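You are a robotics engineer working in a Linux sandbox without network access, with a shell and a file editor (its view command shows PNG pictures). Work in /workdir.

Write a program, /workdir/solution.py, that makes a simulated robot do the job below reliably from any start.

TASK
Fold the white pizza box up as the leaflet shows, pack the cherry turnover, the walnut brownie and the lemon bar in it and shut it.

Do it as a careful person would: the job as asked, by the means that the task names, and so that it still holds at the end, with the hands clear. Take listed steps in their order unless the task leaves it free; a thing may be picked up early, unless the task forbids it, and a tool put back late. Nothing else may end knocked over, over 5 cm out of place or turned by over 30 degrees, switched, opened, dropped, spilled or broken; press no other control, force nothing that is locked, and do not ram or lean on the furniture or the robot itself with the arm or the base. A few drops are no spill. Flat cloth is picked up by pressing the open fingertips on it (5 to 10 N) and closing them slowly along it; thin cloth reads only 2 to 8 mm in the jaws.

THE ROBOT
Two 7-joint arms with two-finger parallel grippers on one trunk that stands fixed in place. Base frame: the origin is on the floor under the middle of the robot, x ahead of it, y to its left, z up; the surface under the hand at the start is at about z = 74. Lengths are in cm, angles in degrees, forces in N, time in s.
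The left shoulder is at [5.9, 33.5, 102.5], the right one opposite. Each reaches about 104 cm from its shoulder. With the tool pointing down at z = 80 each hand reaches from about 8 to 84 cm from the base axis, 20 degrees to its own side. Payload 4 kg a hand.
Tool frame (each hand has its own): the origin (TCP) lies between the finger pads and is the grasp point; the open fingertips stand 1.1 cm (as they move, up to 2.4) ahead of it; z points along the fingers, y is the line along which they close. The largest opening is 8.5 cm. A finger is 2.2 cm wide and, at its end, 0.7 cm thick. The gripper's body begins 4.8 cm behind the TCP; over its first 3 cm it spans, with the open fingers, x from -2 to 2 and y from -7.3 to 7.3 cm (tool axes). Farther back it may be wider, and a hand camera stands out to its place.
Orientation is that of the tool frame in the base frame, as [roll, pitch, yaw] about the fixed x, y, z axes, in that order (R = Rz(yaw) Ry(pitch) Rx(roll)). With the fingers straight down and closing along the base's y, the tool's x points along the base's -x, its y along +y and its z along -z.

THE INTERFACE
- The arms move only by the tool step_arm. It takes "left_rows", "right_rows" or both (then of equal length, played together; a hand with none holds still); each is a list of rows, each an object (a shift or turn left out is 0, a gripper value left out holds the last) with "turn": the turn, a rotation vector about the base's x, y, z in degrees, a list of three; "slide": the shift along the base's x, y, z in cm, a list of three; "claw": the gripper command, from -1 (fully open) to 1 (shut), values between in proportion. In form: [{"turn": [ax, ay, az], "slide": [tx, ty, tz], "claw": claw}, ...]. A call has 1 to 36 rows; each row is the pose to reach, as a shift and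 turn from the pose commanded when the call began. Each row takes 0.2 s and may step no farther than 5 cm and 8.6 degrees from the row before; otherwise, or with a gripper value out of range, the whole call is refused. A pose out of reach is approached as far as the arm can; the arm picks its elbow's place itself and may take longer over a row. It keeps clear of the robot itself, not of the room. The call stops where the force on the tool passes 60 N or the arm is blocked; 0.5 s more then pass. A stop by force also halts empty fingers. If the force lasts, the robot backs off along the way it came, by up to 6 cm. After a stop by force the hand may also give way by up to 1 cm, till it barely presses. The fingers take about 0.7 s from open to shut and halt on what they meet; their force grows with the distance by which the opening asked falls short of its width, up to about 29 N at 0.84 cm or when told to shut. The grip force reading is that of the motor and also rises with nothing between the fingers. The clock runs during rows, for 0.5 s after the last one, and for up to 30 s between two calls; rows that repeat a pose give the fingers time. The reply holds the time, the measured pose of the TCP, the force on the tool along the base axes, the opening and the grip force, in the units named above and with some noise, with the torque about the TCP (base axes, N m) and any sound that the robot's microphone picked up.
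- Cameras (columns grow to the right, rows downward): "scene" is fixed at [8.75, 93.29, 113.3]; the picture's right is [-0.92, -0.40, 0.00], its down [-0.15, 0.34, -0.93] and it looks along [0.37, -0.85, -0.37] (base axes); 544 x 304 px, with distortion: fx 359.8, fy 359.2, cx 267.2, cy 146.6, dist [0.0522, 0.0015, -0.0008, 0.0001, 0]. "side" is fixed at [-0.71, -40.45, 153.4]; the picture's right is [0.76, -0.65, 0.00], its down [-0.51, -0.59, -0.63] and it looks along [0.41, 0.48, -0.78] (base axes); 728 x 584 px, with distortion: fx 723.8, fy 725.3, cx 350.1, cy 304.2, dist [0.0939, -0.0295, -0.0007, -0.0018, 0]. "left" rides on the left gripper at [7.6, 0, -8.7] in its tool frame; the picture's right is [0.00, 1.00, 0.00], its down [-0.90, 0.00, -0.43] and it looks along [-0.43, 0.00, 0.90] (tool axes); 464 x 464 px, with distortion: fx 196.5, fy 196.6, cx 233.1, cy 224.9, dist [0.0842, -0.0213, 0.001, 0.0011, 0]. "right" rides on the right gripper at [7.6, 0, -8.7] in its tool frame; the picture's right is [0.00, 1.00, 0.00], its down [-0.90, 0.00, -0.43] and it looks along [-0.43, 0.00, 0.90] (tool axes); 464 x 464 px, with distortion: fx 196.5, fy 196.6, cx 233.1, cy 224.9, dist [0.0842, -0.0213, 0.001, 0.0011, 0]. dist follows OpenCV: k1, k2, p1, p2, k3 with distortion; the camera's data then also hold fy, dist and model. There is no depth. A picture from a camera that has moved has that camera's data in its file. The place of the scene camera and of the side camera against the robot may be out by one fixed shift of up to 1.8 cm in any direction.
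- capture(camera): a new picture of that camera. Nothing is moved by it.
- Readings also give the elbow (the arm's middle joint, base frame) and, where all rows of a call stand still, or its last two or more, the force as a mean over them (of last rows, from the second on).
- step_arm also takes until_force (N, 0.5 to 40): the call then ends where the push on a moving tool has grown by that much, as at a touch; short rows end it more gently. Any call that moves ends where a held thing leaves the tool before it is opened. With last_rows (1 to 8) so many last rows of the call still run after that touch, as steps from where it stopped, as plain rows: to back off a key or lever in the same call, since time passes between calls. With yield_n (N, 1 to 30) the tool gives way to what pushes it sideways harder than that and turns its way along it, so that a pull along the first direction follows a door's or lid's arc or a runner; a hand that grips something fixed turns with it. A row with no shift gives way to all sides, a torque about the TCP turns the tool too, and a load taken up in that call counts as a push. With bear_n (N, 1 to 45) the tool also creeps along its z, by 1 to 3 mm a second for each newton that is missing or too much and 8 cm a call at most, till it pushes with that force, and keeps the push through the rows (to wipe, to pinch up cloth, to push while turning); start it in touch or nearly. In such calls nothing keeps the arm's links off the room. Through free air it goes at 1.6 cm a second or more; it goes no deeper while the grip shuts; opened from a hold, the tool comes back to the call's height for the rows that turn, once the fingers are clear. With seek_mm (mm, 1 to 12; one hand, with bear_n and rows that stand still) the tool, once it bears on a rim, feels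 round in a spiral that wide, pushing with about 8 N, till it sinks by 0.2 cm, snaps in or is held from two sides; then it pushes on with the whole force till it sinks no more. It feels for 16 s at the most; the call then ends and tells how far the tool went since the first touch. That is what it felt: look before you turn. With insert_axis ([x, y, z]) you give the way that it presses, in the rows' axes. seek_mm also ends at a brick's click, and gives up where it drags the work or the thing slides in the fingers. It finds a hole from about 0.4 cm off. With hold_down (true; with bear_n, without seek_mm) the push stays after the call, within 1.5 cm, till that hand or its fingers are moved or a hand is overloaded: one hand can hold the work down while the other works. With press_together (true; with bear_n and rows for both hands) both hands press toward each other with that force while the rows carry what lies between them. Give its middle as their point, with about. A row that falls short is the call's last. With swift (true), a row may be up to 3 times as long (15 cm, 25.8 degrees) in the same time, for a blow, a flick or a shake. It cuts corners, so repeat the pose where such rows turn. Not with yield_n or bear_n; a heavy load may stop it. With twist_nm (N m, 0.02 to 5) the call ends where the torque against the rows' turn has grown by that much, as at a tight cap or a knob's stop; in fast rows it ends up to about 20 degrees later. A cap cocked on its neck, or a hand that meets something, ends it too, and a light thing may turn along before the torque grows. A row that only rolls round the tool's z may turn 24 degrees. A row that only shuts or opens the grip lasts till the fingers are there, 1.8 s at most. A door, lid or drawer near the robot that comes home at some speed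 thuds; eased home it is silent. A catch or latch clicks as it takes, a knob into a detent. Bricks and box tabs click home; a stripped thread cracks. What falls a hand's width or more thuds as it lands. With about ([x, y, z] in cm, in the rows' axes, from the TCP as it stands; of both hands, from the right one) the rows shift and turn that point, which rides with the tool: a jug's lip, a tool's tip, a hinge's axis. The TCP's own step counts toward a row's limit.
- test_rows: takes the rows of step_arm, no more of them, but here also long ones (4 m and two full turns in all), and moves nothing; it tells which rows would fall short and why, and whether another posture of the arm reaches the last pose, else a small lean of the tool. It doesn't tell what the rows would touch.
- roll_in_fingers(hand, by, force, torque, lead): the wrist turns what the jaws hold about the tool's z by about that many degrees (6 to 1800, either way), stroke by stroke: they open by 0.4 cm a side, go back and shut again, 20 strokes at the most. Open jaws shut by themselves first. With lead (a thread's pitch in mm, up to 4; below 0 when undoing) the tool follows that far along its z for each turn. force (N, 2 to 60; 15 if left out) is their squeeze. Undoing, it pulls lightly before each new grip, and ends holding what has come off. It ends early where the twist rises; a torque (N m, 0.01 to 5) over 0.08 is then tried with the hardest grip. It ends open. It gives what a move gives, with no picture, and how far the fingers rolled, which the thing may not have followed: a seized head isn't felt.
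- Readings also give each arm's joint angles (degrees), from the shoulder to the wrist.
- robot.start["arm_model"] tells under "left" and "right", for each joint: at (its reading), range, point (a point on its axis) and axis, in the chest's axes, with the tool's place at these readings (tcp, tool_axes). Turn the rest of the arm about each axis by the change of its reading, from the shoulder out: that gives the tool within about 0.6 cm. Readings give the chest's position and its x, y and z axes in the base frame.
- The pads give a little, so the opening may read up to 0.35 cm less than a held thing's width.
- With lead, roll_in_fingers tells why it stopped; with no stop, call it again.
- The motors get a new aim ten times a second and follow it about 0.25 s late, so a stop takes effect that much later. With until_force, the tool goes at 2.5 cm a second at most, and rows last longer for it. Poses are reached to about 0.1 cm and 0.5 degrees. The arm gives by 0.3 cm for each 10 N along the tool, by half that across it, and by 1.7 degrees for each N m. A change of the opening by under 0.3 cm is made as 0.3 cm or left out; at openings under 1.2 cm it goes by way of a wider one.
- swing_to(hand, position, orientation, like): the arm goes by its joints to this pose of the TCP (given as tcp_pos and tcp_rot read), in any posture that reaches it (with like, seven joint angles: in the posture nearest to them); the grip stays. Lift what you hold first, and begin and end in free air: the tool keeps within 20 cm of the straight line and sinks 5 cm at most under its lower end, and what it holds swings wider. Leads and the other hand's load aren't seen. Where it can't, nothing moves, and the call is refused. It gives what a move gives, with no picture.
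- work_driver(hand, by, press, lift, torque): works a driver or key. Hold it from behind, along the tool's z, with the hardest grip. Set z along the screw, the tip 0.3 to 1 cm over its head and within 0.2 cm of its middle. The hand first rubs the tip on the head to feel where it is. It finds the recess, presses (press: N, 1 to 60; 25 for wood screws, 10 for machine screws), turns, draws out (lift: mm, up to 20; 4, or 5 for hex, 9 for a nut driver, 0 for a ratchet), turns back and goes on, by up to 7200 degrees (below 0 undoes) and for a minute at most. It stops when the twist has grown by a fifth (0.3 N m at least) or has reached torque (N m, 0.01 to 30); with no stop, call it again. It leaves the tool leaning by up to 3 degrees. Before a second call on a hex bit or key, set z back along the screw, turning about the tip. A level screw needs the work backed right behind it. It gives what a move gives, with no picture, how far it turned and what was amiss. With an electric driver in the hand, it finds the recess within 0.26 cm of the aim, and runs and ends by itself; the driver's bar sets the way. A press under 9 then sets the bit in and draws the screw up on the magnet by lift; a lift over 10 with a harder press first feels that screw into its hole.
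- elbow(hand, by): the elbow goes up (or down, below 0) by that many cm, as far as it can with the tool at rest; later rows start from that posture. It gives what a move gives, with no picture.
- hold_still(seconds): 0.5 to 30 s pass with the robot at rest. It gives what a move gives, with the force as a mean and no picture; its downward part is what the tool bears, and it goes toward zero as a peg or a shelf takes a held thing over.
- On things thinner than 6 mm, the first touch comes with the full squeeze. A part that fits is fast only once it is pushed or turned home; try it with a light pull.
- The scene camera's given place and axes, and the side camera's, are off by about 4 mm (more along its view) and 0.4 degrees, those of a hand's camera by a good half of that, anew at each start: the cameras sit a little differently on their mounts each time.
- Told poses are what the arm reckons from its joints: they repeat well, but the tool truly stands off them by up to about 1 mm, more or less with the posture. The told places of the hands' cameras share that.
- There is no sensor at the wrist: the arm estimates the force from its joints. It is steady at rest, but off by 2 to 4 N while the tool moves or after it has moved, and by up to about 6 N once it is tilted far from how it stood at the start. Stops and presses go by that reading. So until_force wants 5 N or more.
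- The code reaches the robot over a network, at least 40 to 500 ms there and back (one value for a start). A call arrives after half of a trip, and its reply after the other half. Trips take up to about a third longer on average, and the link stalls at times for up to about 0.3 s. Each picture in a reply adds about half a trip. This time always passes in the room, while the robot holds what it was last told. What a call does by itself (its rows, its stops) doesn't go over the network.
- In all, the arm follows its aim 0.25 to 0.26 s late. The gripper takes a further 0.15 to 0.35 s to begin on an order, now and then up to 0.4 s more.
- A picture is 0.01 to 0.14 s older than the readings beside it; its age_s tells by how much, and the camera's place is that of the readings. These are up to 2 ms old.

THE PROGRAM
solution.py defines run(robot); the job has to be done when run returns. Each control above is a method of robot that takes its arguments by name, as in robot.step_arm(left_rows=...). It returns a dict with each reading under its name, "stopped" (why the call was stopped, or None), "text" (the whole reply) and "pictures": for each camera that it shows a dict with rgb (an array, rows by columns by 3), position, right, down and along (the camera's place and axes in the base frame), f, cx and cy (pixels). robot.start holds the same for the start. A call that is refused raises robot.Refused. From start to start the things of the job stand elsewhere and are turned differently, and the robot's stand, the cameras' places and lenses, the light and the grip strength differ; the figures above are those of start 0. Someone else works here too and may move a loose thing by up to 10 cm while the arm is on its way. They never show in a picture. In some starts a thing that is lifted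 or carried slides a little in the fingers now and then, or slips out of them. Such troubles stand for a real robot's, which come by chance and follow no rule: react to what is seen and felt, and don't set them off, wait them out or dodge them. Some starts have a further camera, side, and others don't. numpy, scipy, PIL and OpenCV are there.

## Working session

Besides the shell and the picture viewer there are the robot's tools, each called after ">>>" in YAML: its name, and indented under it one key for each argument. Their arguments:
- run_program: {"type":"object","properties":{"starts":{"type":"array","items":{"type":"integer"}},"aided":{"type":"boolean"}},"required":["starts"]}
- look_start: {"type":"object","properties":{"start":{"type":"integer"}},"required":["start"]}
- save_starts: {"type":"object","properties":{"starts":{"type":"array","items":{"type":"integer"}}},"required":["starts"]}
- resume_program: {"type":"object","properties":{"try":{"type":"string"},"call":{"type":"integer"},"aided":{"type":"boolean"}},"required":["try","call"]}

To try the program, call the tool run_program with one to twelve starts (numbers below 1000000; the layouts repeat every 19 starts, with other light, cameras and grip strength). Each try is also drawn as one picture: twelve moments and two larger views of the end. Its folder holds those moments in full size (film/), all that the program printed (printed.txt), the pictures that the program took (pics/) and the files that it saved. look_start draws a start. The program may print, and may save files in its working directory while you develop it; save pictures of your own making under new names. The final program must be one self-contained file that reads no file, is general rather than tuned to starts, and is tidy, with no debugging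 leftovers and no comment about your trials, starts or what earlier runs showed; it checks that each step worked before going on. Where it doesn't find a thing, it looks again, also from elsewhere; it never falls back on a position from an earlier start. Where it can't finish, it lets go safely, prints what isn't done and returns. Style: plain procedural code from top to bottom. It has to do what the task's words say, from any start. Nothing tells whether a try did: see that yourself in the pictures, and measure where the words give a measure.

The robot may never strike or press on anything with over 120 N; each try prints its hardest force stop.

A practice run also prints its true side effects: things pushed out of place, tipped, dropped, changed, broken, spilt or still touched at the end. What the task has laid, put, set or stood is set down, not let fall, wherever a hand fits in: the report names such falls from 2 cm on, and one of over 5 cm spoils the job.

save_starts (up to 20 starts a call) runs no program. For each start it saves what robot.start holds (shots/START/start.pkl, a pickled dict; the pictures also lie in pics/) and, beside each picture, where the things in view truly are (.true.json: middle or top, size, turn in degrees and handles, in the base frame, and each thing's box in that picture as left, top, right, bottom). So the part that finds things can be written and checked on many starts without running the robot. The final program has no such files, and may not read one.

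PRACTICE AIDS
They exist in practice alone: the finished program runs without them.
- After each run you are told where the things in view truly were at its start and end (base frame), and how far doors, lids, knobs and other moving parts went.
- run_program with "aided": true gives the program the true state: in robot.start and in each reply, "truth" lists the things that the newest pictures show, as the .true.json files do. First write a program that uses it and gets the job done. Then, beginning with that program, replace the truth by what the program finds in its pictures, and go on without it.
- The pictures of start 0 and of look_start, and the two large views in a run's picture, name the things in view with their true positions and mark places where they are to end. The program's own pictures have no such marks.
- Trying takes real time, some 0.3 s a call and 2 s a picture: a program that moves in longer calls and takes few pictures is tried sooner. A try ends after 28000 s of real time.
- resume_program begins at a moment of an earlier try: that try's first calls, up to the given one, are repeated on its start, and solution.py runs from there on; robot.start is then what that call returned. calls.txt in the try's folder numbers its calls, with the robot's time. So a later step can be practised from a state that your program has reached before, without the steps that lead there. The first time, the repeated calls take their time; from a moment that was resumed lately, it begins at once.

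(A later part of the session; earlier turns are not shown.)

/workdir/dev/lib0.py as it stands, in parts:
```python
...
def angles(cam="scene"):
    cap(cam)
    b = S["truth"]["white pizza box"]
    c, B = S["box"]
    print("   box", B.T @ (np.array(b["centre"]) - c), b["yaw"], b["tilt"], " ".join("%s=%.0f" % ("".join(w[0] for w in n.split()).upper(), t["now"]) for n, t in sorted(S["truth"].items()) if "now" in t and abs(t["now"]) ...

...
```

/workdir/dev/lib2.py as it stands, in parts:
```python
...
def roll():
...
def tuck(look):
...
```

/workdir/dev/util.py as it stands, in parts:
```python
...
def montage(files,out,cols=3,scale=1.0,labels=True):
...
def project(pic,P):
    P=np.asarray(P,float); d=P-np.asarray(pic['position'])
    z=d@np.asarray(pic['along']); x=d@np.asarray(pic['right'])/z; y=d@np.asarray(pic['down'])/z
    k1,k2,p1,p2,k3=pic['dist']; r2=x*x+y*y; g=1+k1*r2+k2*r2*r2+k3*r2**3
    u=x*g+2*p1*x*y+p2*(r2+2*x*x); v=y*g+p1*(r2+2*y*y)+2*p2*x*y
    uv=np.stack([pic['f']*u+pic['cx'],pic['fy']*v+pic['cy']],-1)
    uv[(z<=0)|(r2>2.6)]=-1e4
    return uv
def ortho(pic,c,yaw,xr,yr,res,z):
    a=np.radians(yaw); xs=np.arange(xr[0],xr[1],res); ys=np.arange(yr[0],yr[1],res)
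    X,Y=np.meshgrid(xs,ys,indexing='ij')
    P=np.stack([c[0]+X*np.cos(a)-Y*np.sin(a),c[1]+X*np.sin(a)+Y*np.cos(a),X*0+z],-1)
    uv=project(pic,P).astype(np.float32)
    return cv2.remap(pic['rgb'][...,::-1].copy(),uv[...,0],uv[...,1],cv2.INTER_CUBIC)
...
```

>>> resume_program:
  try: "029_start16"
  call: 296
  aided: true

```text
start 16: the program ran to its end; ended at 930 s after 29 calls; force stops 4, the hardest at 66 N; side effects: none; picture: runs/031_start16/film.png
truly, at the start (base frame, cm): white pizza box middle [44.9, 13.5, 74.1], turned 0.0 degrees; cherry turnover middle [43.9, -27.5, 75.0], turned 160.0 degrees; white pizza box inside top [44.9, 13.7, 74.3], turned 0.0 degrees; walnut brownie middle [62.3, -9.3, 74.9], turned 40.0 degrees; lemon bar middle [64.5, -24.0, 75.0], turned -130.0 degrees; white pizza box left side middle [33.4, 13.5, 74.1], turned to 0.0 degrees (shut 90.0, open 0.0); white pizza box back wall middle [44.9, 25.6, 74.1], turned to -0.0 degrees (shut 90.0, open 0.0); white pizza box front wall middle [45.0, 1.5, 74.1], turned to -0.0 degrees (shut 90.0, open 0.0); white pizza box right side middle [56.5, 13.6, 74.1], turned to 0.0 degrees (shut 90.0, open 0.0); white pizza box left back ear middle [33.3, 25.5, 74.1], turned to 0.0 degrees (shut 90.0, open 0.0); white pizza box wall top middle [45.0, -1.3, 74.1], turned to -0.0 degrees (shut 90.0, open 0.0); white pizza box left front ear middle [33.5, 1.2, 74.1], turned to -0.0 degrees (shut 90.0, open 0.0); white pizza box right back ear middle [56.4, 25.6, 74.1], turned to 0.0 degrees (shut 90.0, open 0.0); white pizza box right front ear middle [56.6, 1.4, 74.1], turned to -0.0 degrees (shut 90.0, open 0.0); white pizza box inner wall middle [45.1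, -4.0, 74.1], turned to 0.0 degrees (shut 90.0, open 0.0); white pizza box lid middle [44.8, 37.2, 74.1], turned to 0.0 degrees (shut 90.0, open 0.0)
truly, at the end (base frame, cm): white pizza box middle [45.8, 8.4, 74.1], turned -1.0 degrees; cherry turnover middle [43.9, -27.5, 75.0], turned 160.0 degrees; white pizza box inside top [45.8, 8.6, 74.3], turned -1.0 degrees; walnut brownie middle [62.3, -9.3, 74.9], turned 40.0 degrees; lemon bar middle [64.5, -24.0, 75.0], turned -130.0 degrees; white pizza box wall top middle [45.7, -0.9, 78.9], turned to 93.6 degrees (shut 90.0, open 0.0); white pizza box front wall middle [45.7, -1.2, 76.6], turned to 89.4 degrees (shut 90.0, open 0.0); white pizza box inner wall middle [45.7, -0.5, 76.5], turned to 85.5 degrees (shut 90.0, open 0.0); white pizza box lid flap middle [45.7, -0.1, 76.3], turned to 90.3 degrees (shut 90.0, open 0.0); white pizza box lid middle [45.8, 8.9, 78.6], turned to 91.6 degrees (shut 90.0, open 0.0); white pizza box back wall middle [45.9, 18.1, 76.6], turned to 90.4 degrees (shut 90.0, open 0.0); white pizza box right lid wing middle [54.6, 8.6, 76.7], turned to 87.8 degrees (shut 90.0, open 0.0); white pizza box left lid wing middle [37.0, 8.8, 76.7], turned to 87.8 degrees (shut 90.0, open 0.0); white pizza box right side middle [54.9, 8.3, 76.6], turned to 89.7 degrees (shut 90.0, open 0.0); white pizza box left side middle [36.6, 8.6, 76.6], turned to 89.7 degrees (shut 90.0, open 0.0); white pizza box left back ear middle [39.4, 17.8, 76.6], turned to 90.1 degrees (shut 90.0, open 0.0)
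truly, parts that move: white pizza box left side turns from 90 (shut) to 0 (open) degrees: 0 at the start, 0 to 89.7 on the way, 89.7 at the end; white pizza box back wall turns from 90 (shut) to 0 (open) degrees: -0 at the start, -0 to 90.7 on the way, 90.4 at the end; white pizza box front wall turns from 90 (shut) to 0 (open) degrees: -0 at the start, -0 to 89.7 on the way, 89.4 at the end; white pizza box right side turns from 90 (shut) to 0 (open) degrees: 0 at the start, 0 to 89.7 on the way, 89.7 at the end; white pizza box left back ear turns from 90 (shut) to 0 (open) degrees: 0 at the start, 0 to 90.1 on the way, 90.1 at the end; white pizza box wall top turns from 90 (shut) to 0 (open) degrees: -0 at the start, -0 to 94.8 on the way, 93.6 at the end; white pizza box left front ear turns from 90 (shut) to 0 (open) degrees: -0 at the start, -0 to 89.6 on the way, 89.6 at the end; white pizza box right back ear turns from 90 (shut) to 0 (open) degrees: 0 at the start, 0 to 94.6 on the way, 90 at the end
   box [45.8, 8.8, 74.1] -0.6 0 BW=82 FW=89 IW=85 LFE=90 LLW=88 LS=90 L=62 LF=90 RBE=91 RLW=88 RS=90 WT=94 t=855
   box [45.8, 8.1, 74.1] -0.6 0 BW=82 FW=89 IW=85 LFE=90 LLW=88 LS=90 L=61 LF=90 RBE=91 RLW=88 RS=90 WT=94 t=866
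   box [45.8, 8.1, 74.1] -0.6 0 BW=84 FW=89 IW=85 LFE=90 LLW=88 LS=90 L=66 LF=90 RBE=91 RLW=88 RS=90 WT=94 t=872
3.56 [ 0.51 -0.99  1.8 ] [ 0.4 -0.5 -3.4]   box [45.8, 8.2, 74.1] -0.6 0 BW=83 FW=89 IW=86 LFE=90 LLW=88 LS=90 L=66 LF=98 RBE=90 RLW=88 RS=90 WT=94 t=875
[-1.29 -0.71  2.  ] [ 0.4 -0.2 -4. ]   box [45.8, 8.6, 74.1] -0.6 0 BW=87 FW=89 IW=86 LFE=90 LLW=88 LS=90 L=77 LF=95 RBE=90 RLW=88 RS=90 WT=94 t=878
[-0.39 -0.7   4.2 ] [-0.4 -0.2 -3.6]   box [45.8, 8.8, 74.1] -0.6 0 BW=90 FW=89 IW=86 LFE=90 LLW=88 LS=90 L=80 LF=95 RBE=90 RLW=88 RS=90 WT=94 t=880
[-0.21  0.9   1.4 ] [-0.3 -0.1 -3.6]   box [45.8, 8.5, 74.1] -0.6 0 BW=90 FW=89 IW=86 LFE=90 LLW=88 LS=90 L=80 LF=95 RBE=90 RLW=88 RS=90 WT=94 t=883
[ 0.01 -0.8   2.3 ] [-0.3 -0.2 -3.6]   box [45.8, 8.4, 74.1] -0.6 0 BW=90 FW=89 IW=86 LFE=90 LLW=88 LS=90 L=84 LF=94 RBE=90 RLW=88 RS=90 WT=94 t=885
[-0.01  0.7   2.5 ] [-0.3 -0.3 -3.5]   box [45.8, 8.4, 74.1] -0.6 0 BW=90 FW=89 IW=86 LFE=90 LLW=88 LS=90 L=89 LF=91 RBE=90 RLW=88 RS=90 WT=94 t=887
[-0.3 -0.2  6.3] [-0.3 -0.3 -3.6]   box [45.8, 8.5, 74.1] -0.6 0 BW=90 FW=89 IW=86 LFE=90 LLW=88 LS=90 L=92 LF=90 RBE=90 RLW=88 RS=90 WT=94 t=888
   box [45.8, 8.4, 74.1] -0.6 0 BW=90 FW=89 IW=86 LFE=90 LLW=88 LS=90 L=92 LF=90 RBE=90 RLW=88 RS=90 WT=94 t=905
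   box [45.8, 8.4, 74.1] -0.6 0 BW=90 FW=89 IW=86 LFE=90 LLW=88 LS=90 L=92 LF=90 RBE=90 RLW=88 RS=90 WT=94 t=909
   box [45.8, 8.4, 74.1] -0.6 0 BW=90 FW=89 IW=86 LFE=90 LLW=88 LS=90 L=92 LF=90 RBE=90 RLW=88 RS=90 WT=94 t=930
```

```bash
cd /workdir
python3 - <<'EOF'
import json,glob,pickle,numpy as np
for s in range(19):
    T={}
    for f in glob.glob(f'shots/{s}/pics/*.true.json'):
        d=json.load(open(f)); d=d if isinstance(d,list) else d.get('things',d)
        for t in d: T[t['name']]=t
    st=pickle.load(open(f'shots/{s}/start.pkl','rb'))
    def q(n):
        t=T.get(n); 
        return "(%5.1f %5.1f %4.0f)"%(t['centre'][0],t['centre'][1],t['yaw']) if t else '-'
    print(s,q('white pizza box'),'T',q('cherry turnover'),'B',q('walnut brownie'),'L',q('lemon bar'),'leaf',q('box leaflet'),[n for n in T if 'pizza' not in n and n not in('cherry turnover','walnut brownie','lemon bar','box leaflet')],list(st['pictures'].keys())[3:], np.round(st['left_tcp_pos']),np.round(st['right_tcp_pos']),np.round(st['chest position'],1))
    if s in(0,7): print([ (n,T[n]['size']) for n in T if 'pizza' not in n])
EOF
```

```text
0 ( 41.2  11.9   20) T ( 27.7 -21.0  103) B ( 63.4 -14.2    1) L ( 38.1 -19.2  -53) leaf ( 73.0  14.5  -98) [] ['side'] [ 50.  20. 102.] [ 49. -23. 100.] [  0.    0.  102.5]
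[('cherry turnover', [9.2, 3.8, 2.0]), ('walnut brownie', [7.5, 4.2, 1.9]), ('lemon bar', [8.0, 4.0, 2.0]), ('box leaflet', [42.0, 19.3, 26.5])]
1 ( 34.6   7.1    7) T ( 38.0 -21.1  106) B ( 61.3  -6.0  180) L ( 48.1 -19.4  -24) leaf ( 67.7  21.9  -87) [] ['side'] [ 51.  19. 104.] [ 54. -32. 100.] [ -0.   -0.  102.5]
2 ( 58.9  25.8   25) T ( 41.6 -15.9 -150) B ( 54.9 -23.3 -125) L ( 56.2  -2.3   88) leaf - [] ['side'] [ 47.  27. 108.] [ 51. -18. 100.] [ -0.    0.  102.5]
3 ( 41.6  13.9    6) T ( 30.9 -23.0  134) B ( 45.5 -13.6  -98) L ( 55.2 -12.8 -123) leaf - [] ['side'] [ 50.  22. 107.] [ 50. -22. 107.] [  0.    0.  102.5]
4 ( 50.2   8.8    9) T ( 58.8 -22.2   87) B ( 32.9 -33.4   89) L ( 41.3 -23.5 -123) leaf ( 76.5  15.7  -86) [] ['side'] [53. 11. 99.] [ 47. -27. 106.] [  0.    0.  102.5]
5 ( 49.4  17.8  -16) T ( 60.3  -2.6  -10) B ( 69.4 -12.1  168) L ( 42.9  -8.3  -20) leaf - [] ['side'] [ 48.  26. 108.] [ 52. -17. 103.] [  0.   -0.  102.5]
6 ( 47.6  16.9  -14) T ( 43.2 -26.2  -92) B ( 42.9 -16.7  158) L ( 63.7  -9.9 -116) leaf - [] ['side'] [ 42.  19. 107.] [ 46. -29. 102.] [ -0.    0.  102.5]
7 ( 58.0  19.6   17) T ( 51.0 -17.2   29) B ( 68.2 -24.4   85) L ( 58.8  -7.1  150) leaf - [] ['side'] [ 51.  20. 105.] [ 52. -15.  98.] [  0.   -0.  102.5]
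[('cherry turnover', [9.2, 3.8, 2.0]), ('walnut brownie', [7.5, 4.2, 1.9]), ('lemon bar', [8.0, 4.0, 2.0])]
8 ( 45.9  19.8    3) T ( 38.0 -10.9   78) B ( 53.4 -29.7  -81) L ( 59.6 -14.4  163) leaf ( 77.1  21.3  -79) [] ['side'] [ 49.  22. 100.] [ 43. -16. 108.] [ -0.   -0.  102.5]
9 ( 52.4  17.1   15) T ( 66.7 -23.5   -1) B ( 46.2 -25.2   27) L ( 66.5 -32.0  -47) leaf - [] ['side'] [53. 13. 99.] [ 47. -28. 108.] [  0.   -0.  102.5]
10 ( 48.9  23.5   20) T ( 55.4  -8.5   44) B ( 39.4  -4.0   51) L ( 67.2  -7.5   76) leaf - [] ['side'] [ 52.  35. 108.] [ 53. -13. 100.] [  0.   -0.  102.5]
11 ( 42.0  21.1   12) T ( 41.9 -18.9   76) B ( 57.5 -11.7  -32) L ( 56.5  -0.6  -59) leaf ( 75.9  21.9  -84) [] ['side'] [ 49.  24. 108.] [ 44. -14. 106.] [  0.    0.  102.5]
12 ( 39.3  22.2   -4) T ( 40.2 -22.5 -134) B ( 39.1  -6.6 -120) L ( 61.2 -10.9  160) leaf ( 76.1  20.8  -96) [] ['side'] [ 50.  22. 102.] [ 45.  -9. 106.] [ -0.   -0.  102.5]
13 ( 59.7  16.3   -4) T ( 47.0 -12.2   15) B ( 39.8  -2.2 -112) L ( 66.3 -22.1   66) leaf - [] ['side'] [55. 30. 98.] [ 51. -18.  98.] [ -0.   -0.  102.5]
14 ( 51.4  12.1   10) T ( 36.0 -24.5 -105) B ( 44.1 -21.7   64) L ( 63.5 -20.5  -20) leaf - [] ['side'] [51. 17. 98.] [ 46. -28. 108.] [  0.   -0.  102.5]
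15 ( 41.2  18.2    3) T ( 46.7 -14.7   89) B ( 56.2 -25.7  160) L ( 59.6 -14.2  112) leaf ( 76.8  27.9  -86) [] ['side'] [52. 17. 99.] [ 51. -20.  97.] [ -0.    0.  102.5]
16 ( 44.9  13.5    0) T ( 43.9 -27.5  160) B ( 62.3  -9.3   40) L ( 64.5 -24.0 -130) leaf - [] ['side'] [ 44.  14. 106.] [ 47. -28. 108.] [  0.   -0.  102.5]
17 ( 44.7  24.3   16) T ( 40.6  -6.7  170) B ( 53.3 -17.8 -118) L ( 65.7  -7.3    7) leaf - [] ['side'] [ 47.  27. 101.] [ 45.  -8. 107.] [  0.   -0.  102.5]
18 ( 52.6  15.0  -24) T ( 44.0 -24.8   26) B ( 41.4 -12.0 -164) L ( 53.2 -16.8    4) leaf - [] ['side'] [ 50.  21. 105.] [ 57. -37.  98.] [ -0.   -0.  102.5]
```

View /workdir/dev/scenes.png

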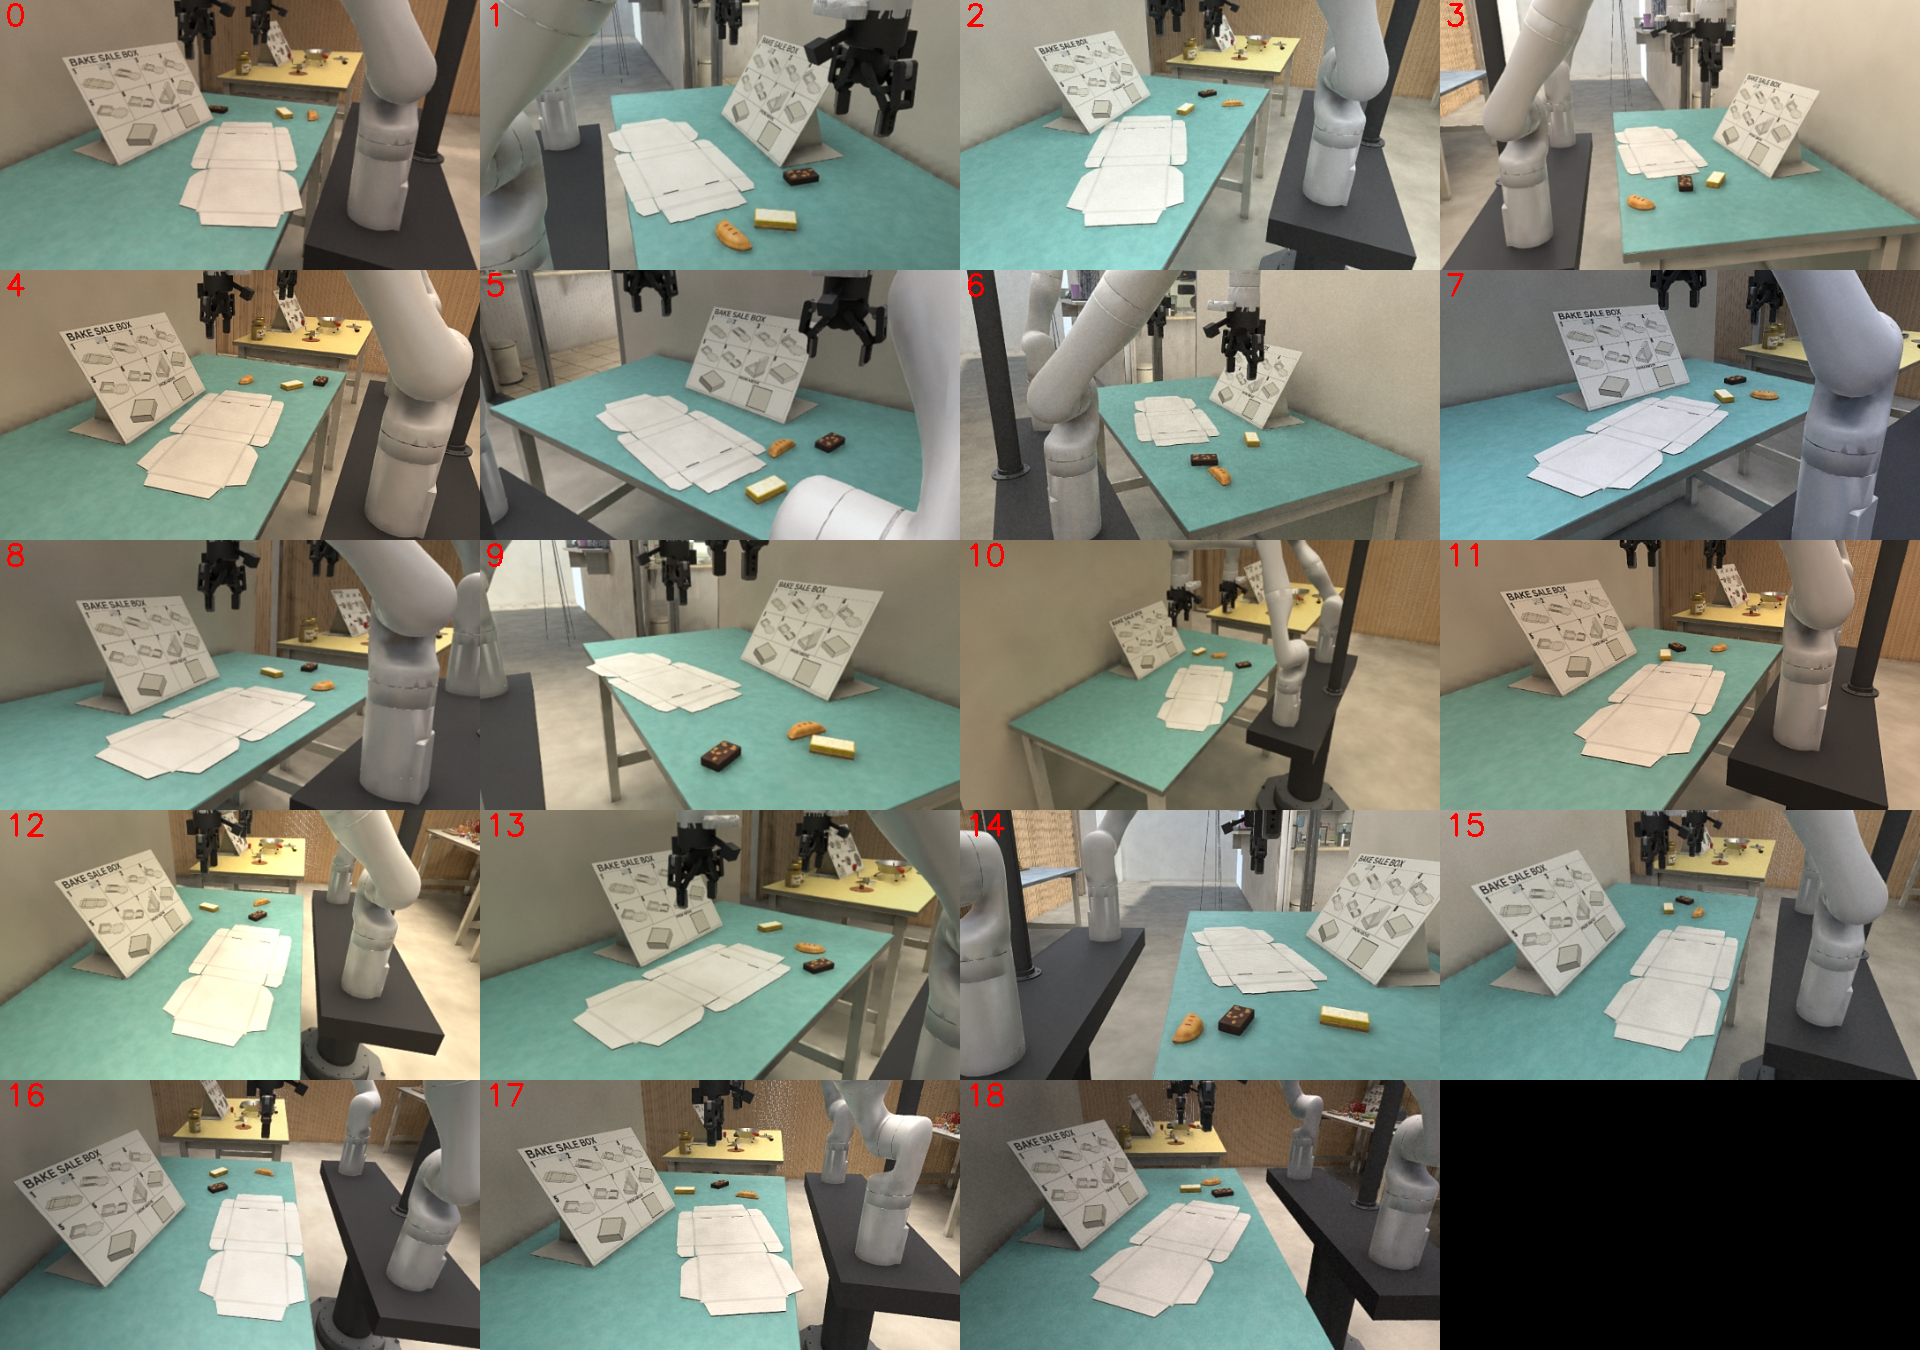

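```bash
cd /workdir; python3 - <<'EOF'
import sys; sys.path.insert(0,'dev')
from util import *
ims=[]
for s in range(19):
    st=pickle.load(open(f'shots/{s}/start.pkl','rb'))
    T={}
    for f in glob.glob(f'shots/{s}/pics/*.true.json'):
        d=json.load(open(f)); d=d if isinstance(d,list) else d.get('things',d)
        for t in d: T[t['name']]=t
    out=[]
    for cam,names in (('left',['white pizza box']),('right',['cherry turnover','walnut brownie','lemon bar'])):
        p=st['pictures'][cam]; im=p['rgb'].astype(float)
        c=(im[...,1]-im[...,0])/(im[...,1]+im[...,0]+10)
        teal=c>0.1
        out.append("%s teal %s c %s"%(cam[0],np.median(im[teal],0).astype(int),np.round(np.percentile(c[teal],[10,50,90]),2)))
        for n in names:
            uv=project(p,np.array([T[n]['centre']]))[0].astype(int)
            if 2<uv[0]<460 and 2<uv[1]<460: out.append(n.split()[-1][:4]+str(np.median(im[uv[1]-2:uv[1]+3,uv[0]-2:uv[0]+3].reshape(-1,3),0).astype(int)))
    print(s,T['white pizza box']['centre'][2],' '.join(out))
    if s in (1,7,10,12): ims+= [st['pictures']['left']['rgb'][...,::-1].copy(),st['pictures']['right']['rgb'][...,::-1].copy()]
montage(ims,'dev/a.png',4,0.9)
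print(st['pictures']['left'].keys())
EOF
```

```text
0 74.1 l teal [116 159 148] c [0.12 0.15 0.16] box[233 222 205] r teal [107 144 133] c [0.1  0.13 0.15] brow[110  75  51] bar[254 239 186]
1 74.1 l teal [110 159 157] c [0.15 0.18 0.19] box[234 234 229] r teal [129 180 181] c [0.13 0.16 0.19] turn[235 185 119] brow[84 65 58] bar[249 248 229]
2 74.1 l teal [135 186 179] c [0.13 0.15 0.17] box[236 233 223] r teal [186 250 237] c [0.11 0.14 0.17] turn[236 186 124] brow[170 133  94] bar[255 255 255]
3 74.1 l teal [116 167 160] c [0.15 0.17 0.19] box[230 232 220] r teal [120 162 154] c [0.13 0.14 0.17] turn[210 154  94] brow[87 66 56] bar[235 225 194]
4 74.1 l teal [136 176 154] c [0.11 0.12 0.13] box[255 245 211] r teal [ 97 128 112] c [0.1  0.13 0.14] turn[191 130  70] brow[135  94  64] bar[215 193 145]
5 74.1 l teal [117 162 157] c [0.12 0.16 0.18] box[211 210 202] r teal [113 148 138] c [0.1  0.12 0.16] turn[192 133  72] brow[68 47 37] bar[224 212 178]
6 74.1 l teal [120 156 141] c [0.1  0.12 0.14] box[233 211 190] r teal [129 177 167] c [0.13 0.15 0.17] turn[203 142  86] brow[89 68 58] bar[246 236 197]
7 74.1 l teal [118 177 179] c [0.15 0.19 0.21] box[222 231 231] r teal [138 182 181] c [0.11 0.14 0.17] turn[201 145  94] brow[84 60 50] bar[241 228 200]
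8 74.1 l teal [119 161 144] c [0.11 0.14 0.16] box[222 211 187] r teal [131 169 157] c [0.11 0.13 0.17] turn[228 169 101] brow[90 61 48] bar[223 212 181]
9 74.1 l teal [139 193 179] c [0.13 0.16 0.17] box[254 249 228] r teal [117 158 144] c [0.11 0.14 0.17] turn[194 137  66] brow[86 65 52] bar[223 212 172]
10 74.1 l teal [120 154 131] c [0.1  0.12 0.13] box[251 223 190] r teal [140 179 163] c [0.11 0.12 0.16] turn[214 153  87] brow[102  79  65] bar[235 220 171]
11 74.1 l teal [105 140 123] c [0.11 0.13 0.15] box[217 202 177] r teal [132 171 155] c [0.11 0.12 0.16] turn[212 152  93] brow[95 66 47] bar[232 218 171]
12 74.1 l teal [122 161 140] c [0.11 0.13 0.15] box[245 231 206] r teal [155 200 170] c [0.1  0.12 0.16] turn[230 165  86] brow[109  83  63] bar[254 253 202]
13 74.1 l teal [136 175 154] c [0.11 0.13 0.15] box[231 217 191] r teal [145 184 163] c [0.1  0.11 0.14] turn[234 157  93] brow[120  85  68] bar[254 244 191]
14 74.1 l teal [123 170 163] c [0.13 0.15 0.17] box[219 215 201] r teal [124 163 152] c [0.11 0.13 0.15] turn[223 155  90] brow[93 66 52] bar[254 234 194]
15 74.1 l teal [ 89 134 133] c [0.17 0.19 0.21] box[186 189 186] r teal [101 134 129] c [0.11 0.14 0.17] turn[175 125  80] brow[63 46 38] bar[203 187 156]
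16 74.1 l teal [133 182 172] c [0.13 0.15 0.17] box[255 254 241] r teal [117 157 146] c [0.11 0.14 0.17] turn[203 145  85] brow[114  77  53] bar[224 212 180]
17 74.1 l teal [122 175 171] c [0.14 0.17 0.19] box[221 219 211] r teal [137 176 168] c [0.11 0.13 0.17] turn[220 157  94] brow[118  84  62] bar[248 229 191]
18 74.1 l teal [110 149 144] c [0.11 0.14 0.16] box[200 187 177] r teal [ 98 141 142] c [0.13 0.17 0.2 ] turn[188 146  92] brow[160 123  83] bar[206 201 174]
dict_keys(['position', 'right', 'down', 'along', 'f', 'cx', 'cy', 'fy', 'dist', 'model', 'age_s', 'rgb'])
```

View /workdir/dev/a.png

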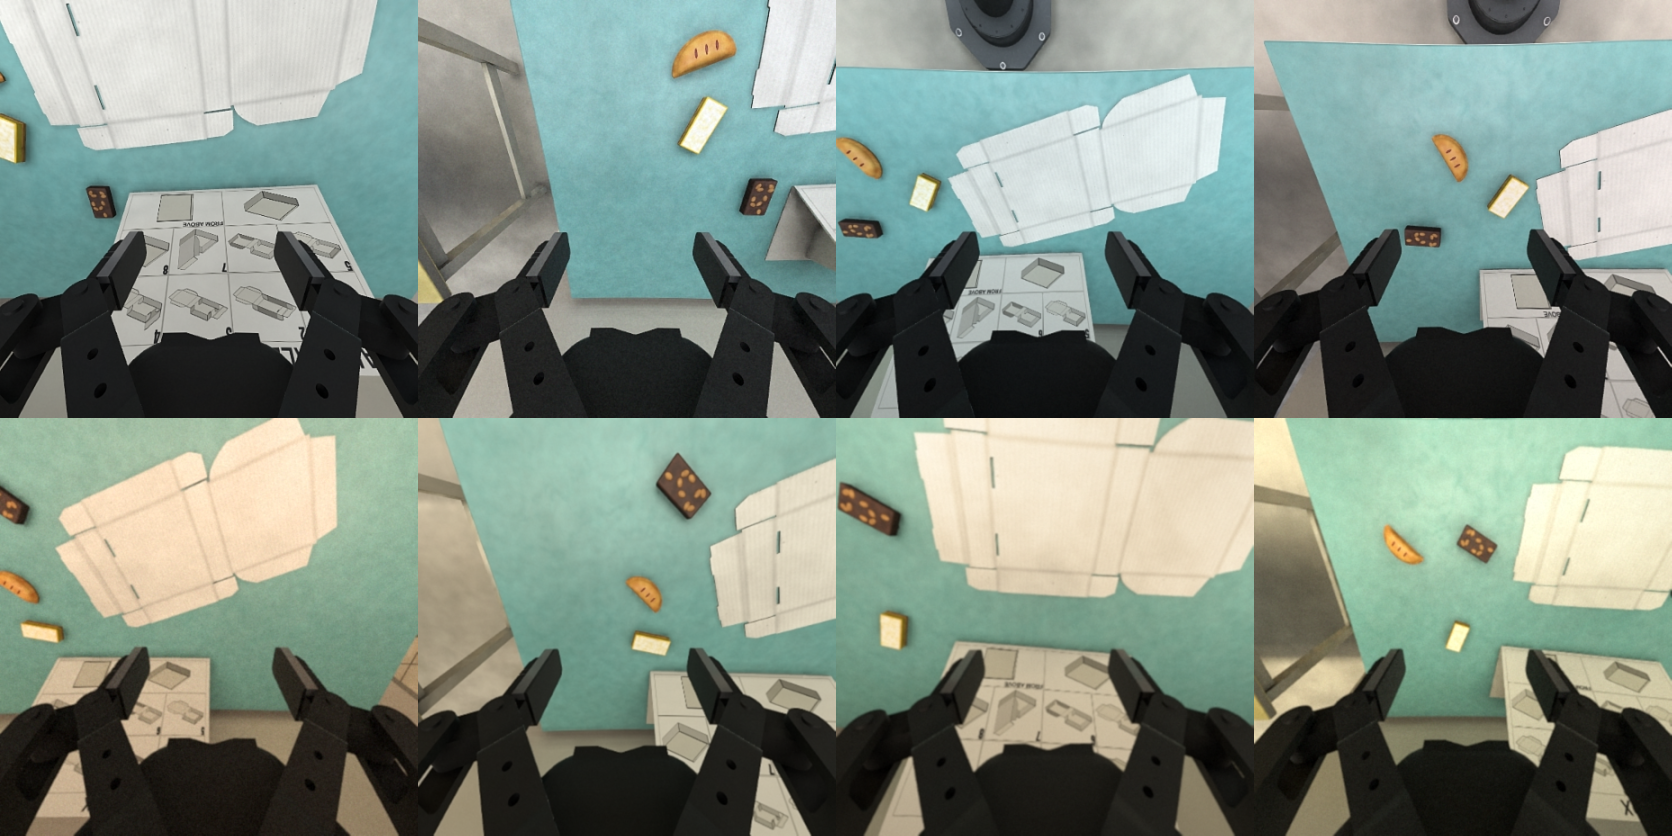

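```bash
cd /workdir; cat > dev/p1_head.py <<'EOF'
"""Fold the pizza box, pack the three pastries in it and shut it.

Lengths are in cm, angles in degrees. Most places are given in the box frame: its origin is on the
table under the middle of the box's floor, y runs from the front wall to the lid, z is up, and +x is
the side farther from the robot.
"""
import cv2
import numpy as np
from scipy.optimize import least_squares
from scipy.spatial.transform import Rotation

X, Y, Z = np.eye(3)
TABLE = 74.0
CARD = 0.14          # half the card's thickness
CELL = 0.5           # cell of the table maps
MAP_X, MAP_Y = np.arange(5, 100, CELL), np.arange(-60, 85, CELL)
S = {}               # what the program knows: the robot, its aims, the box's pose and creases


class Failed(Exception):
    pass


def unit(v):
    return np.asarray(v, float) / np.linalg.norm(v)


def rot(axis, angle):
    return Rotation.from_rotvec(unit(axis) * np.radians(angle)).as_matrix()


def turn_between(R0, R1):
    return np.degrees(Rotation.from_matrix(R1 @ R0.T).as_rotvec())


def turned(by, R):
    return Rotation.from_rotvec(np.radians(by)).as_matrix() @ R


def placed(points, place):
    """Points of a thing's own frame in the base frame, for a place (x, y, yaw) on the table."""
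    return np.asarray(points, float) @ rot(Z, place[2]).T + [place[0], place[1], TABLE]


EOF
cat > dev/p2_model.py <<'EOF'
# ---------------------------------------------------------------- shapes

def both_ways(half):
    return half + [(-x, y) for x, y in reversed(half)]


# The blank's panels: the panel it hangs on, a point on its crease, its outward way and its outline.
PANELS = {
    "floor": (None, (0, 0), Y, both_ways([(9.15, -9.65), (9.15, 9.67)])),
    "front": ("floor", (0, -9.65), -Y, both_ways([(9.25, -9.65), (9.25, -14.45)])),
    "rim": ("front", (0, -14.45), -Y, both_ways([(8.9, -14.45), (8.9, -15.11)])),
    "inner": ("rim", (0, -15.11), -Y, both_ways([(8.9, -15.11), (8.55, -19.6), (6.8, -19.8)])),
    "back": ("floor", (0, 9.67), Y, both_ways([(9.15, 9.67), (9.15, 14.48)])),
    "lid": ("back", (0, 14.48), Y, both_ways([(8.85, 14.48), (8.85, 32.8)])),
    "flap": ("lid", (0, 32.8), Y, both_ways([(8.3, 32.8), (7.2, 36.7)])),
}
SIDE = {-1: "near ", 1: "far "}
for sign, side in SIDE.items():
    for part, parent, crease, out, outline in (
            ("side", "floor", (9.15, 0), sign * X, [(9.15, -9.3), (13.97, -9.3), (13.97, 9.3), (9.15, 9.3)]),
            ("front ear", side + "side", (0, -9.3), -Y,
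             [(9.4, -9.3), (13.85, -9.3), (13.85, -13.2), (12.8, -15.15), (9.4, -15.15)]),
            ("back ear", side + "side", (0, 9.3), Y, [(9.4, 9.3), (13.85, 9.3), (13.85, 13), (12.8, 14.8), (9.4, 14.8)]),
            ("wing", "lid", (8.7, 0), sign * X,
             [(8.7, 15.2), (9, 15.2), (10.5, 15.9), (11.8, 17.6), (12.82, 19.5), (12.82, 30.6), (8.9, 32.1)])):
        PANELS[side + part] = (parent, (sign * crease[0], crease[1]), out, [(sign * x, y) for x, y in outline])


def slab(outline, low, high):
    return np.array([(x, y, z) for x, y in outline for z in (low, high)], float)


def on_panel(name, points, creases):
    """Where points of the flat blank that ride on this panel are, with the creases at these angles."""
    points = np.asarray(points, float)
    while name != "floor":
        parent, crease, out, _ = PANELS[name]
        pivot = np.r_[crease, CARD]
        points = (points - pivot) @ rot(np.cross(out, Z), creases.get(name, 0)).T + pivot
        name = parent
    return points


def box_solids(changed=None):
    creases = {**S["creases"], **(changed or {})}
    return [on_panel(name, slab(panel[3], 0, 2 * CARD), creases) for name, panel in PANELS.items()]


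EOF
cat > dev/p3_see.py <<'EOF'
# ---------------------------------------------------------------- seeing

def view_of(picture, camera):
    """A picture with its pixels sorted: the table is told from all else by its green tint."""
    rgb = cv2.GaussianBlur(picture["rgb"].astype(np.float32), (0, 0), 0.7)
    red, green, _ = rgb.transpose(2, 0, 1)
    tint = (green - red) / (green + red + 10)
    greenish = (tint > 0.07) & (green > 60)
    table_tint, table_light = (np.median(v[greenish]) if greenish.any() else usual
                               for v, usual in ((tint, 0.14), (green, 160)))
    light = rgb.max(axis=2) / table_light
    table = (tint > table_tint - 0.07) & (light > 0.35)
    brown = tint < table_tint - 0.235
    gripper = (light < 0.45) & ~table & ~brown
    return dict(picture, camera=camera, tint=tint, light=light, table=table, brown=brown, gripper=gripper,
                axes=np.array([picture["right"], picture["down"], picture["along"]], float).T)


def in_camera(view, points):
    mount = S["mount"].get(view["camera"], np.zeros(6))
    seen = (np.asarray(points, float) - view["position"]) @ view["axes"]
    return turned(mount[3:], np.eye(3)).T.dot((seen - mount[:3]).reshape(-1, 3).T).T.reshape(seen.shape)


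def pixels(view, points):
    seen = in_camera(view, points)
    depth = np.maximum(seen[..., 2], 1e-3)
    x, y = np.clip(seen[..., 0] / depth, -3, 3), np.clip(seen[..., 1] / depth, -3, 3)
    k1, k2, p1, p2, k3 = view.get("dist", np.zeros(5))
    r2 = np.minimum(x * x + y * y, 2.5)
    grow = 1 + r2 * (k1 + r2 * (k2 + r2 * k3))
    return np.stack([view["f"] * (x * grow + 2 * p1 * x * y + p2 * (r2 + 2 * x * x)) + view["cx"],
                     view.get("fy", view["f"]) * (y * grow + 2 * p2 * x * y + p1 * (r2 + 2 * y * y)) + view["cy"]], -1)


def sample(image, at, outside=0.0):
    at = at.astype(np.float32)
    return cv2.remap(image.astype(np.float32), at[..., 0], at[..., 1], cv2.INTER_LINEAR, borderValue=outside)


def table_map(view, image, height=0.0):
    """A picture's values laid out over the table."""
    grid = np.stack(np.meshgrid(MAP_X, MAP_Y, [TABLE + height], indexing="ij"), -1)[:, :, 0]
    return sample(image, pixels(view, grid))


def shadows(view, solids, place, height=0.0):
    """Each solid's corners, as seen from the camera against the table (or a level above it)."""
    eye = np.array(view["position"], float)
    for solid in solids:
        rays = placed(solid, place) - eye
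        yield (eye + rays * ((TABLE + height - eye[2]) / np.minimum(rays[:, 2:], -1.0)))[:, :2].astype(np.float32)


def cover(view, solids, place, height=0.0):
    """The cells of the table map that these solids hide."""
    mask = np.zeros((len(MAP_X), len(MAP_Y)), np.uint8)
    for shadow in shadows(view, solids, place, height):
        corners = (cv2.convexHull(shadow)[:, 0] - [MAP_X[0], MAP_Y[0]]) / CELL
        cv2.fillConvexPoly(mask, np.round(16 * corners[:, ::-1]).astype(np.int32), 1, shift=4)
    return mask


def grown(mask, by):
    size = 2 * int(round(abs(by) / CELL)) + 1
    disc = cv2.getStructuringElement(cv2.MORPH_ELLIPSE, (size, size))
    return (cv2.dilate if by > 0 else cv2.erode)(mask.astype(np.uint8), disc)


def search(view, evidence, solids, near, yaws, band, height=0.0):
    """The place where the solids' outline best has evidence (+1) inside and table (-1) around it."""
    best = (-np.inf, None)
    for yaw in yaws:
        mask = cover(view, solids, (near[0], near[1], yaw), height)
        pattern = 2.0 * mask - grown(mask, band) - grown(mask, -band)
        rows, columns = np.nonzero(pattern)
        anchor = np.array([(columns.min() + columns.max()) // 2, (rows.min() + rows.max()) // 2])
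        pattern = pattern[rows.min():rows.max() + 1, columns.min():columns.max() + 1]
        score = cv2.filter2D(evidence.astype(np.float32), -1, pattern / np.abs(pattern).sum(),
                             anchor=(int(anchor[0] - columns.min()), int(anchor[1] - rows.min())),
                             borderType=cv2.BORDER_CONSTANT)
        _, top, _, where = cv2.minMaxLoc(score)
        if top > best[0]:
            best = (top, np.r_[near[:2] + CELL * (where - anchor)[::-1], yaw])
    return best


def outline(view, solids, place):
    """Points on the solids' outline in this view (in their own frame), and the outward ways in the picture."""
    flat = list(shadows(view, solids, place))
    rings = [cv2.convexHull(shadow, returnPoints=False)[:, 0] for shadow in flat]
    points, onward = [], []
    for k, (solid, ring) in enumerate(zip(solids, rings)):
        others = [flat[j][rings[j]] for j in range(len(solids)) if j != k]
        for a, b in zip(ring, np.roll(ring, -1)):
            count = int(np.linalg.norm(solid[b] - solid[a]) / 0.6)
            way = flat[k][b] - flat[k][a]
            for part in (np.arange(count) + 0.5) / max(count, 1):
                beside = flat[k][a] + part * way + 0.5 * unit([way[1], -way[0]])
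                if all(cv2.pointPolygonTest(other, tuple(beside), True) < -0.4 for other in others):
                    points.append(solid[a] + part * (solid[b] - solid[a]))
                    onward.append(points[-1] + 0.1 * unit(solid[b] - solid[a]))
    along = pixels(view, placed(onward, place)) - pixels(view, placed(points, place))
    along /= np.linalg.norm(along, axis=1, keepdims=True) + 1e-9
    return np.array(points), np.c_[-along[:, 1], along[:, 0]]


def edges(view, solids, place, reach):
    """For points of the outline, where the picture turns into table within reach; and how many were in sight."""
    points, outward = outline(view, solids, place)
    at = pixels(view, placed(points, place))
    span = np.clip(reach * view["f"] / in_camera(view, placed(points, place))[:, 2], 2, 24)
    steps = np.arange(-28, 28.1, 0.5)
    rays = at[:, None] + steps[:, None] * outward[:, None]
    tint, table, hidden = sample(view["tint"], rays), sample(view["table"], rays), sample(view["gripper"], rays, 1.0)
    rise = tint[:, 10:] - tint[:, :-10]
    clean = (table[:, 10:] > 0.9) & (table[:, :-10] < 0.1) & (hidden[:, :-10] < 0.1) & (rise > 0.06)
    slope = np.where(clean & (np.abs(steps[5:-5]) <= span[:, None]), tint[:, 6:-4] - tint[:, 4:-6], 0)
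    rows, peak = np.arange(len(points)), slope.argmax(axis=1)
    around = tint[rows[:, None], peak[:, None] + np.arange(11)]
    shares = np.clip((around - around[:, :1]) / np.maximum(around[:, -1:] - around[:, :1], 1e-3), 0, 1)
    offset = steps[peak + 5] + 0.5 * (5.5 - shares.sum(axis=1))
    found = slope[rows, peak] > 0
    in_sight = hidden[:, 50:63].max(axis=1) < 0.1
    return (view, points[found], outward[found], (at + offset[:, None] * outward)[found]), in_sight.sum()


def misses(matches, place):
    """How far the outline lies off the edges found, in units of what is to be expected."""
    view, points, outward, at = matches
    off = np.sum((pixels(view, placed(points, place)) - at) * outward, axis=1)
    scale = view["f"] / in_camera(view, placed(points, place))[:, 2]
    return off / np.hypot(0.4, scale * (0.04 + 0.04 * points[:, 2]))


def fit(view, solids, place):
    """The place refined on the picture's edges, the count of points that agree and their share."""
    guess = place = np.array(place, float)
    for reach in (1.6, 0.9, 0.5):
        matches, in_sight = edges(view, solids, place, reach)
        if len(matches[1]) < 8:
            return guess, 0, 0.0
        place = least_squares(lambda p: np.r_[misses(matches, p), (p - guess) / [1, 1, 4]], place,
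                              loss="soft_l1" if reach > 1 else "cauchy", x_scale=[1, 1, 3]).x
    agree = np.sum(np.abs(misses(matches, place)) < 2.5)
    return place, agree, agree / max(in_sight, 1)


def card_evidence(view):
    return table_map(view, 1.0 * (~view["table"] & (view["light"] > 0.7)) - view["table"])


EOF
cat > dev/t1.py <<'EOF'
import sys,glob,json,pickle,time
exec(open('dev/p1_head.py').read()+open('dev/p2_model.py').read()+open('dev/p3_see.py').read())
np.set_printoptions(precision=2,suppress=True)
S.update(mount={},creases={})
for s in range(19):
    st=pickle.load(open(f'shots/{s}/start.pkl','rb')); T={}
    for f in glob.glob(f'shots/{s}/pics/*.true.json'):
        d=json.load(open(f)); d=d if isinstance(d,list) else d.get('things',d)
        for t in d: T[t['name']]=t
    b=T['white pizza box']; tr=np.r_[b['centre'][:2],b['yaw']]
    t0=time.time()
    V={c:view_of(p,c) for c,p in st['pictures'].items()}
    ev=np.clip(sum(card_evidence(v)*(1 if c in('left','right') else 0.4) for c,v in V.items()),-1,1)
    sc,pl=search(V['left'],ev,box_solids(),np.array([50,5.]),np.arange(-180,180,3),2.5)
    t1=time.time()
    p,n,sh=fit(V['left'],box_solids(),pl)
    p2,n2,sh2=fit(V['right'],box_solids(),pl)
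    print(s,'%.2f'%sc,pl-tr,p-tr,n,'%.2f'%sh,p2-tr,n2,'%.2f'%sh2,'%.1f %.1f'%(t1-t0,time.time()-t1))
EOF
python3 dev/t1.py
```

```text
0 0.73 [-0.2  0.6  1. ] [ 0.09 -0.47  0.1 ] 115 0.68 [ 0.19 -0.09 -0.25] 81 0.87 1.0 0.2
1 0.60 [-0.6 -0.1 -1. ] [ 0.08  0.11 -0.06] 112 0.81 [ 0.4   0.34 -1.  ] 35 0.78 0.8 0.2
2 0.80 [-0.4  0.2 -1. ] [-0.33  0.2  -0.42] 239 0.96 [-0.09 -0.08  0.09] 82 0.93 0.8 0.2
3 0.82 [-0.1  0.1  0. ] [-0.11  0.07 -0.68] 205 0.84 [ 0.19 -0.16 -1.31] 87 0.79 0.7 0.2
4 0.77 [-0.2  0.2  0. ] [-0.18 -0.05  0.24] 200 0.96 [-0.33 -0.12  0.25] 75 0.60 0.8 0.2
5 0.84 [0.1 0.2 1. ] [-0.23 -0.25 -0.2 ] 170 0.67 [ 0.14 -0.43 -0.47] 111 0.98 0.7 0.2
6 0.87 [-0.6  0.1 -1. ] [-0.36 -0.02  0.02] 218 0.92 [-0.12 -0.41 -0.05] 70 0.89 1.4 0.2
7 0.81 [ 0.  -0.1 -2. ] [-0.03 -0.19 -0.14] 214 0.85 [-0.36 -0.01  0.07] 87 1.01 0.8 0.2
8 0.86 [0.1 0.2 0. ] [-0.16 -0.28 -0.16] 233 0.99 [ 0.15  0.08 -0.3 ] 92 0.71 0.8 0.3
9 0.60 [ 0.6 -0.1  0. ] [ 0.34 -0.32 -0.06] 131 0.66 [-0.28 -0.58  0.05] 108 1.01 0.8 0.4
10 0.80 [ 0.1  0.  -2. ] [ 0.06  0.12 -0.45] 242 0.99 [-0.31 -0.35 -0.06] 95 0.98 1.3 0.2
11 0.80 [0.  0.4 0. ] [-0.16  0.19 -0.44] 225 0.96 [-0.06 -0.3  -0.53] 112 0.94 0.7 0.2
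12 0.83 [ 0.2 -0.2  1. ] [ 0.19 -0.4   0.66] 128 0.88 [ 0.23 -0.08  0.08] 127 0.99 0.7 0.2
13 0.86 [-0.2 -0.3  1. ] [-0.47  0.02 -0.07] 146 0.64 [-0.59 -0.42  0.85] 84 0.93 1.7 0.5
14 0.80 [ 0.1  0.4 -1. ] [-0.11 -0.2   0.05] 227 0.93 [ 0.47 -0.05 -0.11] 118 0.99 1.4 0.5
15 0.66 [0.3 0.8 0. ] [-0.03 -0.57  0.44] 96 0.73 [ 0.07  0.01 -0.1 ] 60 0.90 1.2 0.3
16 0.63 [0.1 0.  0. ] [-0.04 -0.08  0.45] 175 0.69 [-0.02 -0.03  0.27] 89 0.84 0.8 0.2
17 0.78 [ 0.3  0.7 -1. ] [ 0.13  0.37 -0.6 ] 212 0.98 [-0.08 -0.21 -0.51] 126 0.95 0.9 0.4
18 0.85 [-0.1 -0.5  0. ] [-0.06 -0.31 -0.28] 221 0.93 [-0.45 -0.03  0.39] 24 0.96 1.0 0.4
```

```bash
cd /workdir; python3 - <<'EOF'
import sys; sys.path.insert(0,'dev')
from util import *
ims=[]
for s in (1,13,16,5):
    st=pickle.load(open(f'shots/{s}/start.pkl','rb'))
    T={}
    for f in glob.glob(f'shots/{s}/pics/*.true.json'):
        d=json.load(open(f)); d=d if isinstance(d,list) else d.get('things',d)
        for t in d: T[t['name']]=t
    for n in ('cherry turnover','lemon bar'):
        t=T[n]; p=st['pictures']['right']
        im=ortho(p,t['centre'],t['yaw'],(-6,6),(-4,4),0.03,74.6)
        for k in range(-6,7):
            cv2.line(im,(0,int((k+6)/.03)),(8,int((k+6)/.03)),(0,0,255),1)
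        for k in range(-4,5):
            cv2.line(im,(int((k+4)/.03),0),(int((k+4)/.03),8),(0,0,255),1)
        cv2.drawMarker(im,(133,200),(255,0,0),0,400,1)
        ims.append(im); print(s,n,t['centre'],t['yaw'],np.round(p['position']))
montage(ims,'dev/a.png',4,1.0)
print(T['cherry turnover'])
EOF
```

```text
1 cherry turnover [38.0, -21.1, 75.0] 106.0 [ 47. -32. 109.]
1 lemon bar [48.1, -19.4, 75.0] -24.0 [ 47. -32. 109.]
13 cherry turnover [47.0, -12.2, 75.0] 15.0 [ 44. -18. 107.]
13 lemon bar [66.3, -22.1, 75.0] 66.0 [ 44. -18. 107.]
16 cherry turnover [43.9, -27.5, 75.0] 160.0 [ 39. -28. 117.]
16 lemon bar [64.5, -24.0, 75.0] -130.0 [ 39. -28. 117.]
5 cherry turnover [60.3, -2.6, 75.0] -10.0 [ 44. -17. 111.]
5 lemon bar [42.9, -8.3, 75.0] -20.0 [ 44. -17. 111.]
{'name': 'cherry turnover', 'centre': [60.3, -2.6, 75.0], 'size': [9.2, 3.8, 2.0], 'yaw': -10.0, 'tilt': 0, 'foot_top_z': [74.0, 76.0], 'box': [95, 207, 118, 244]}
```

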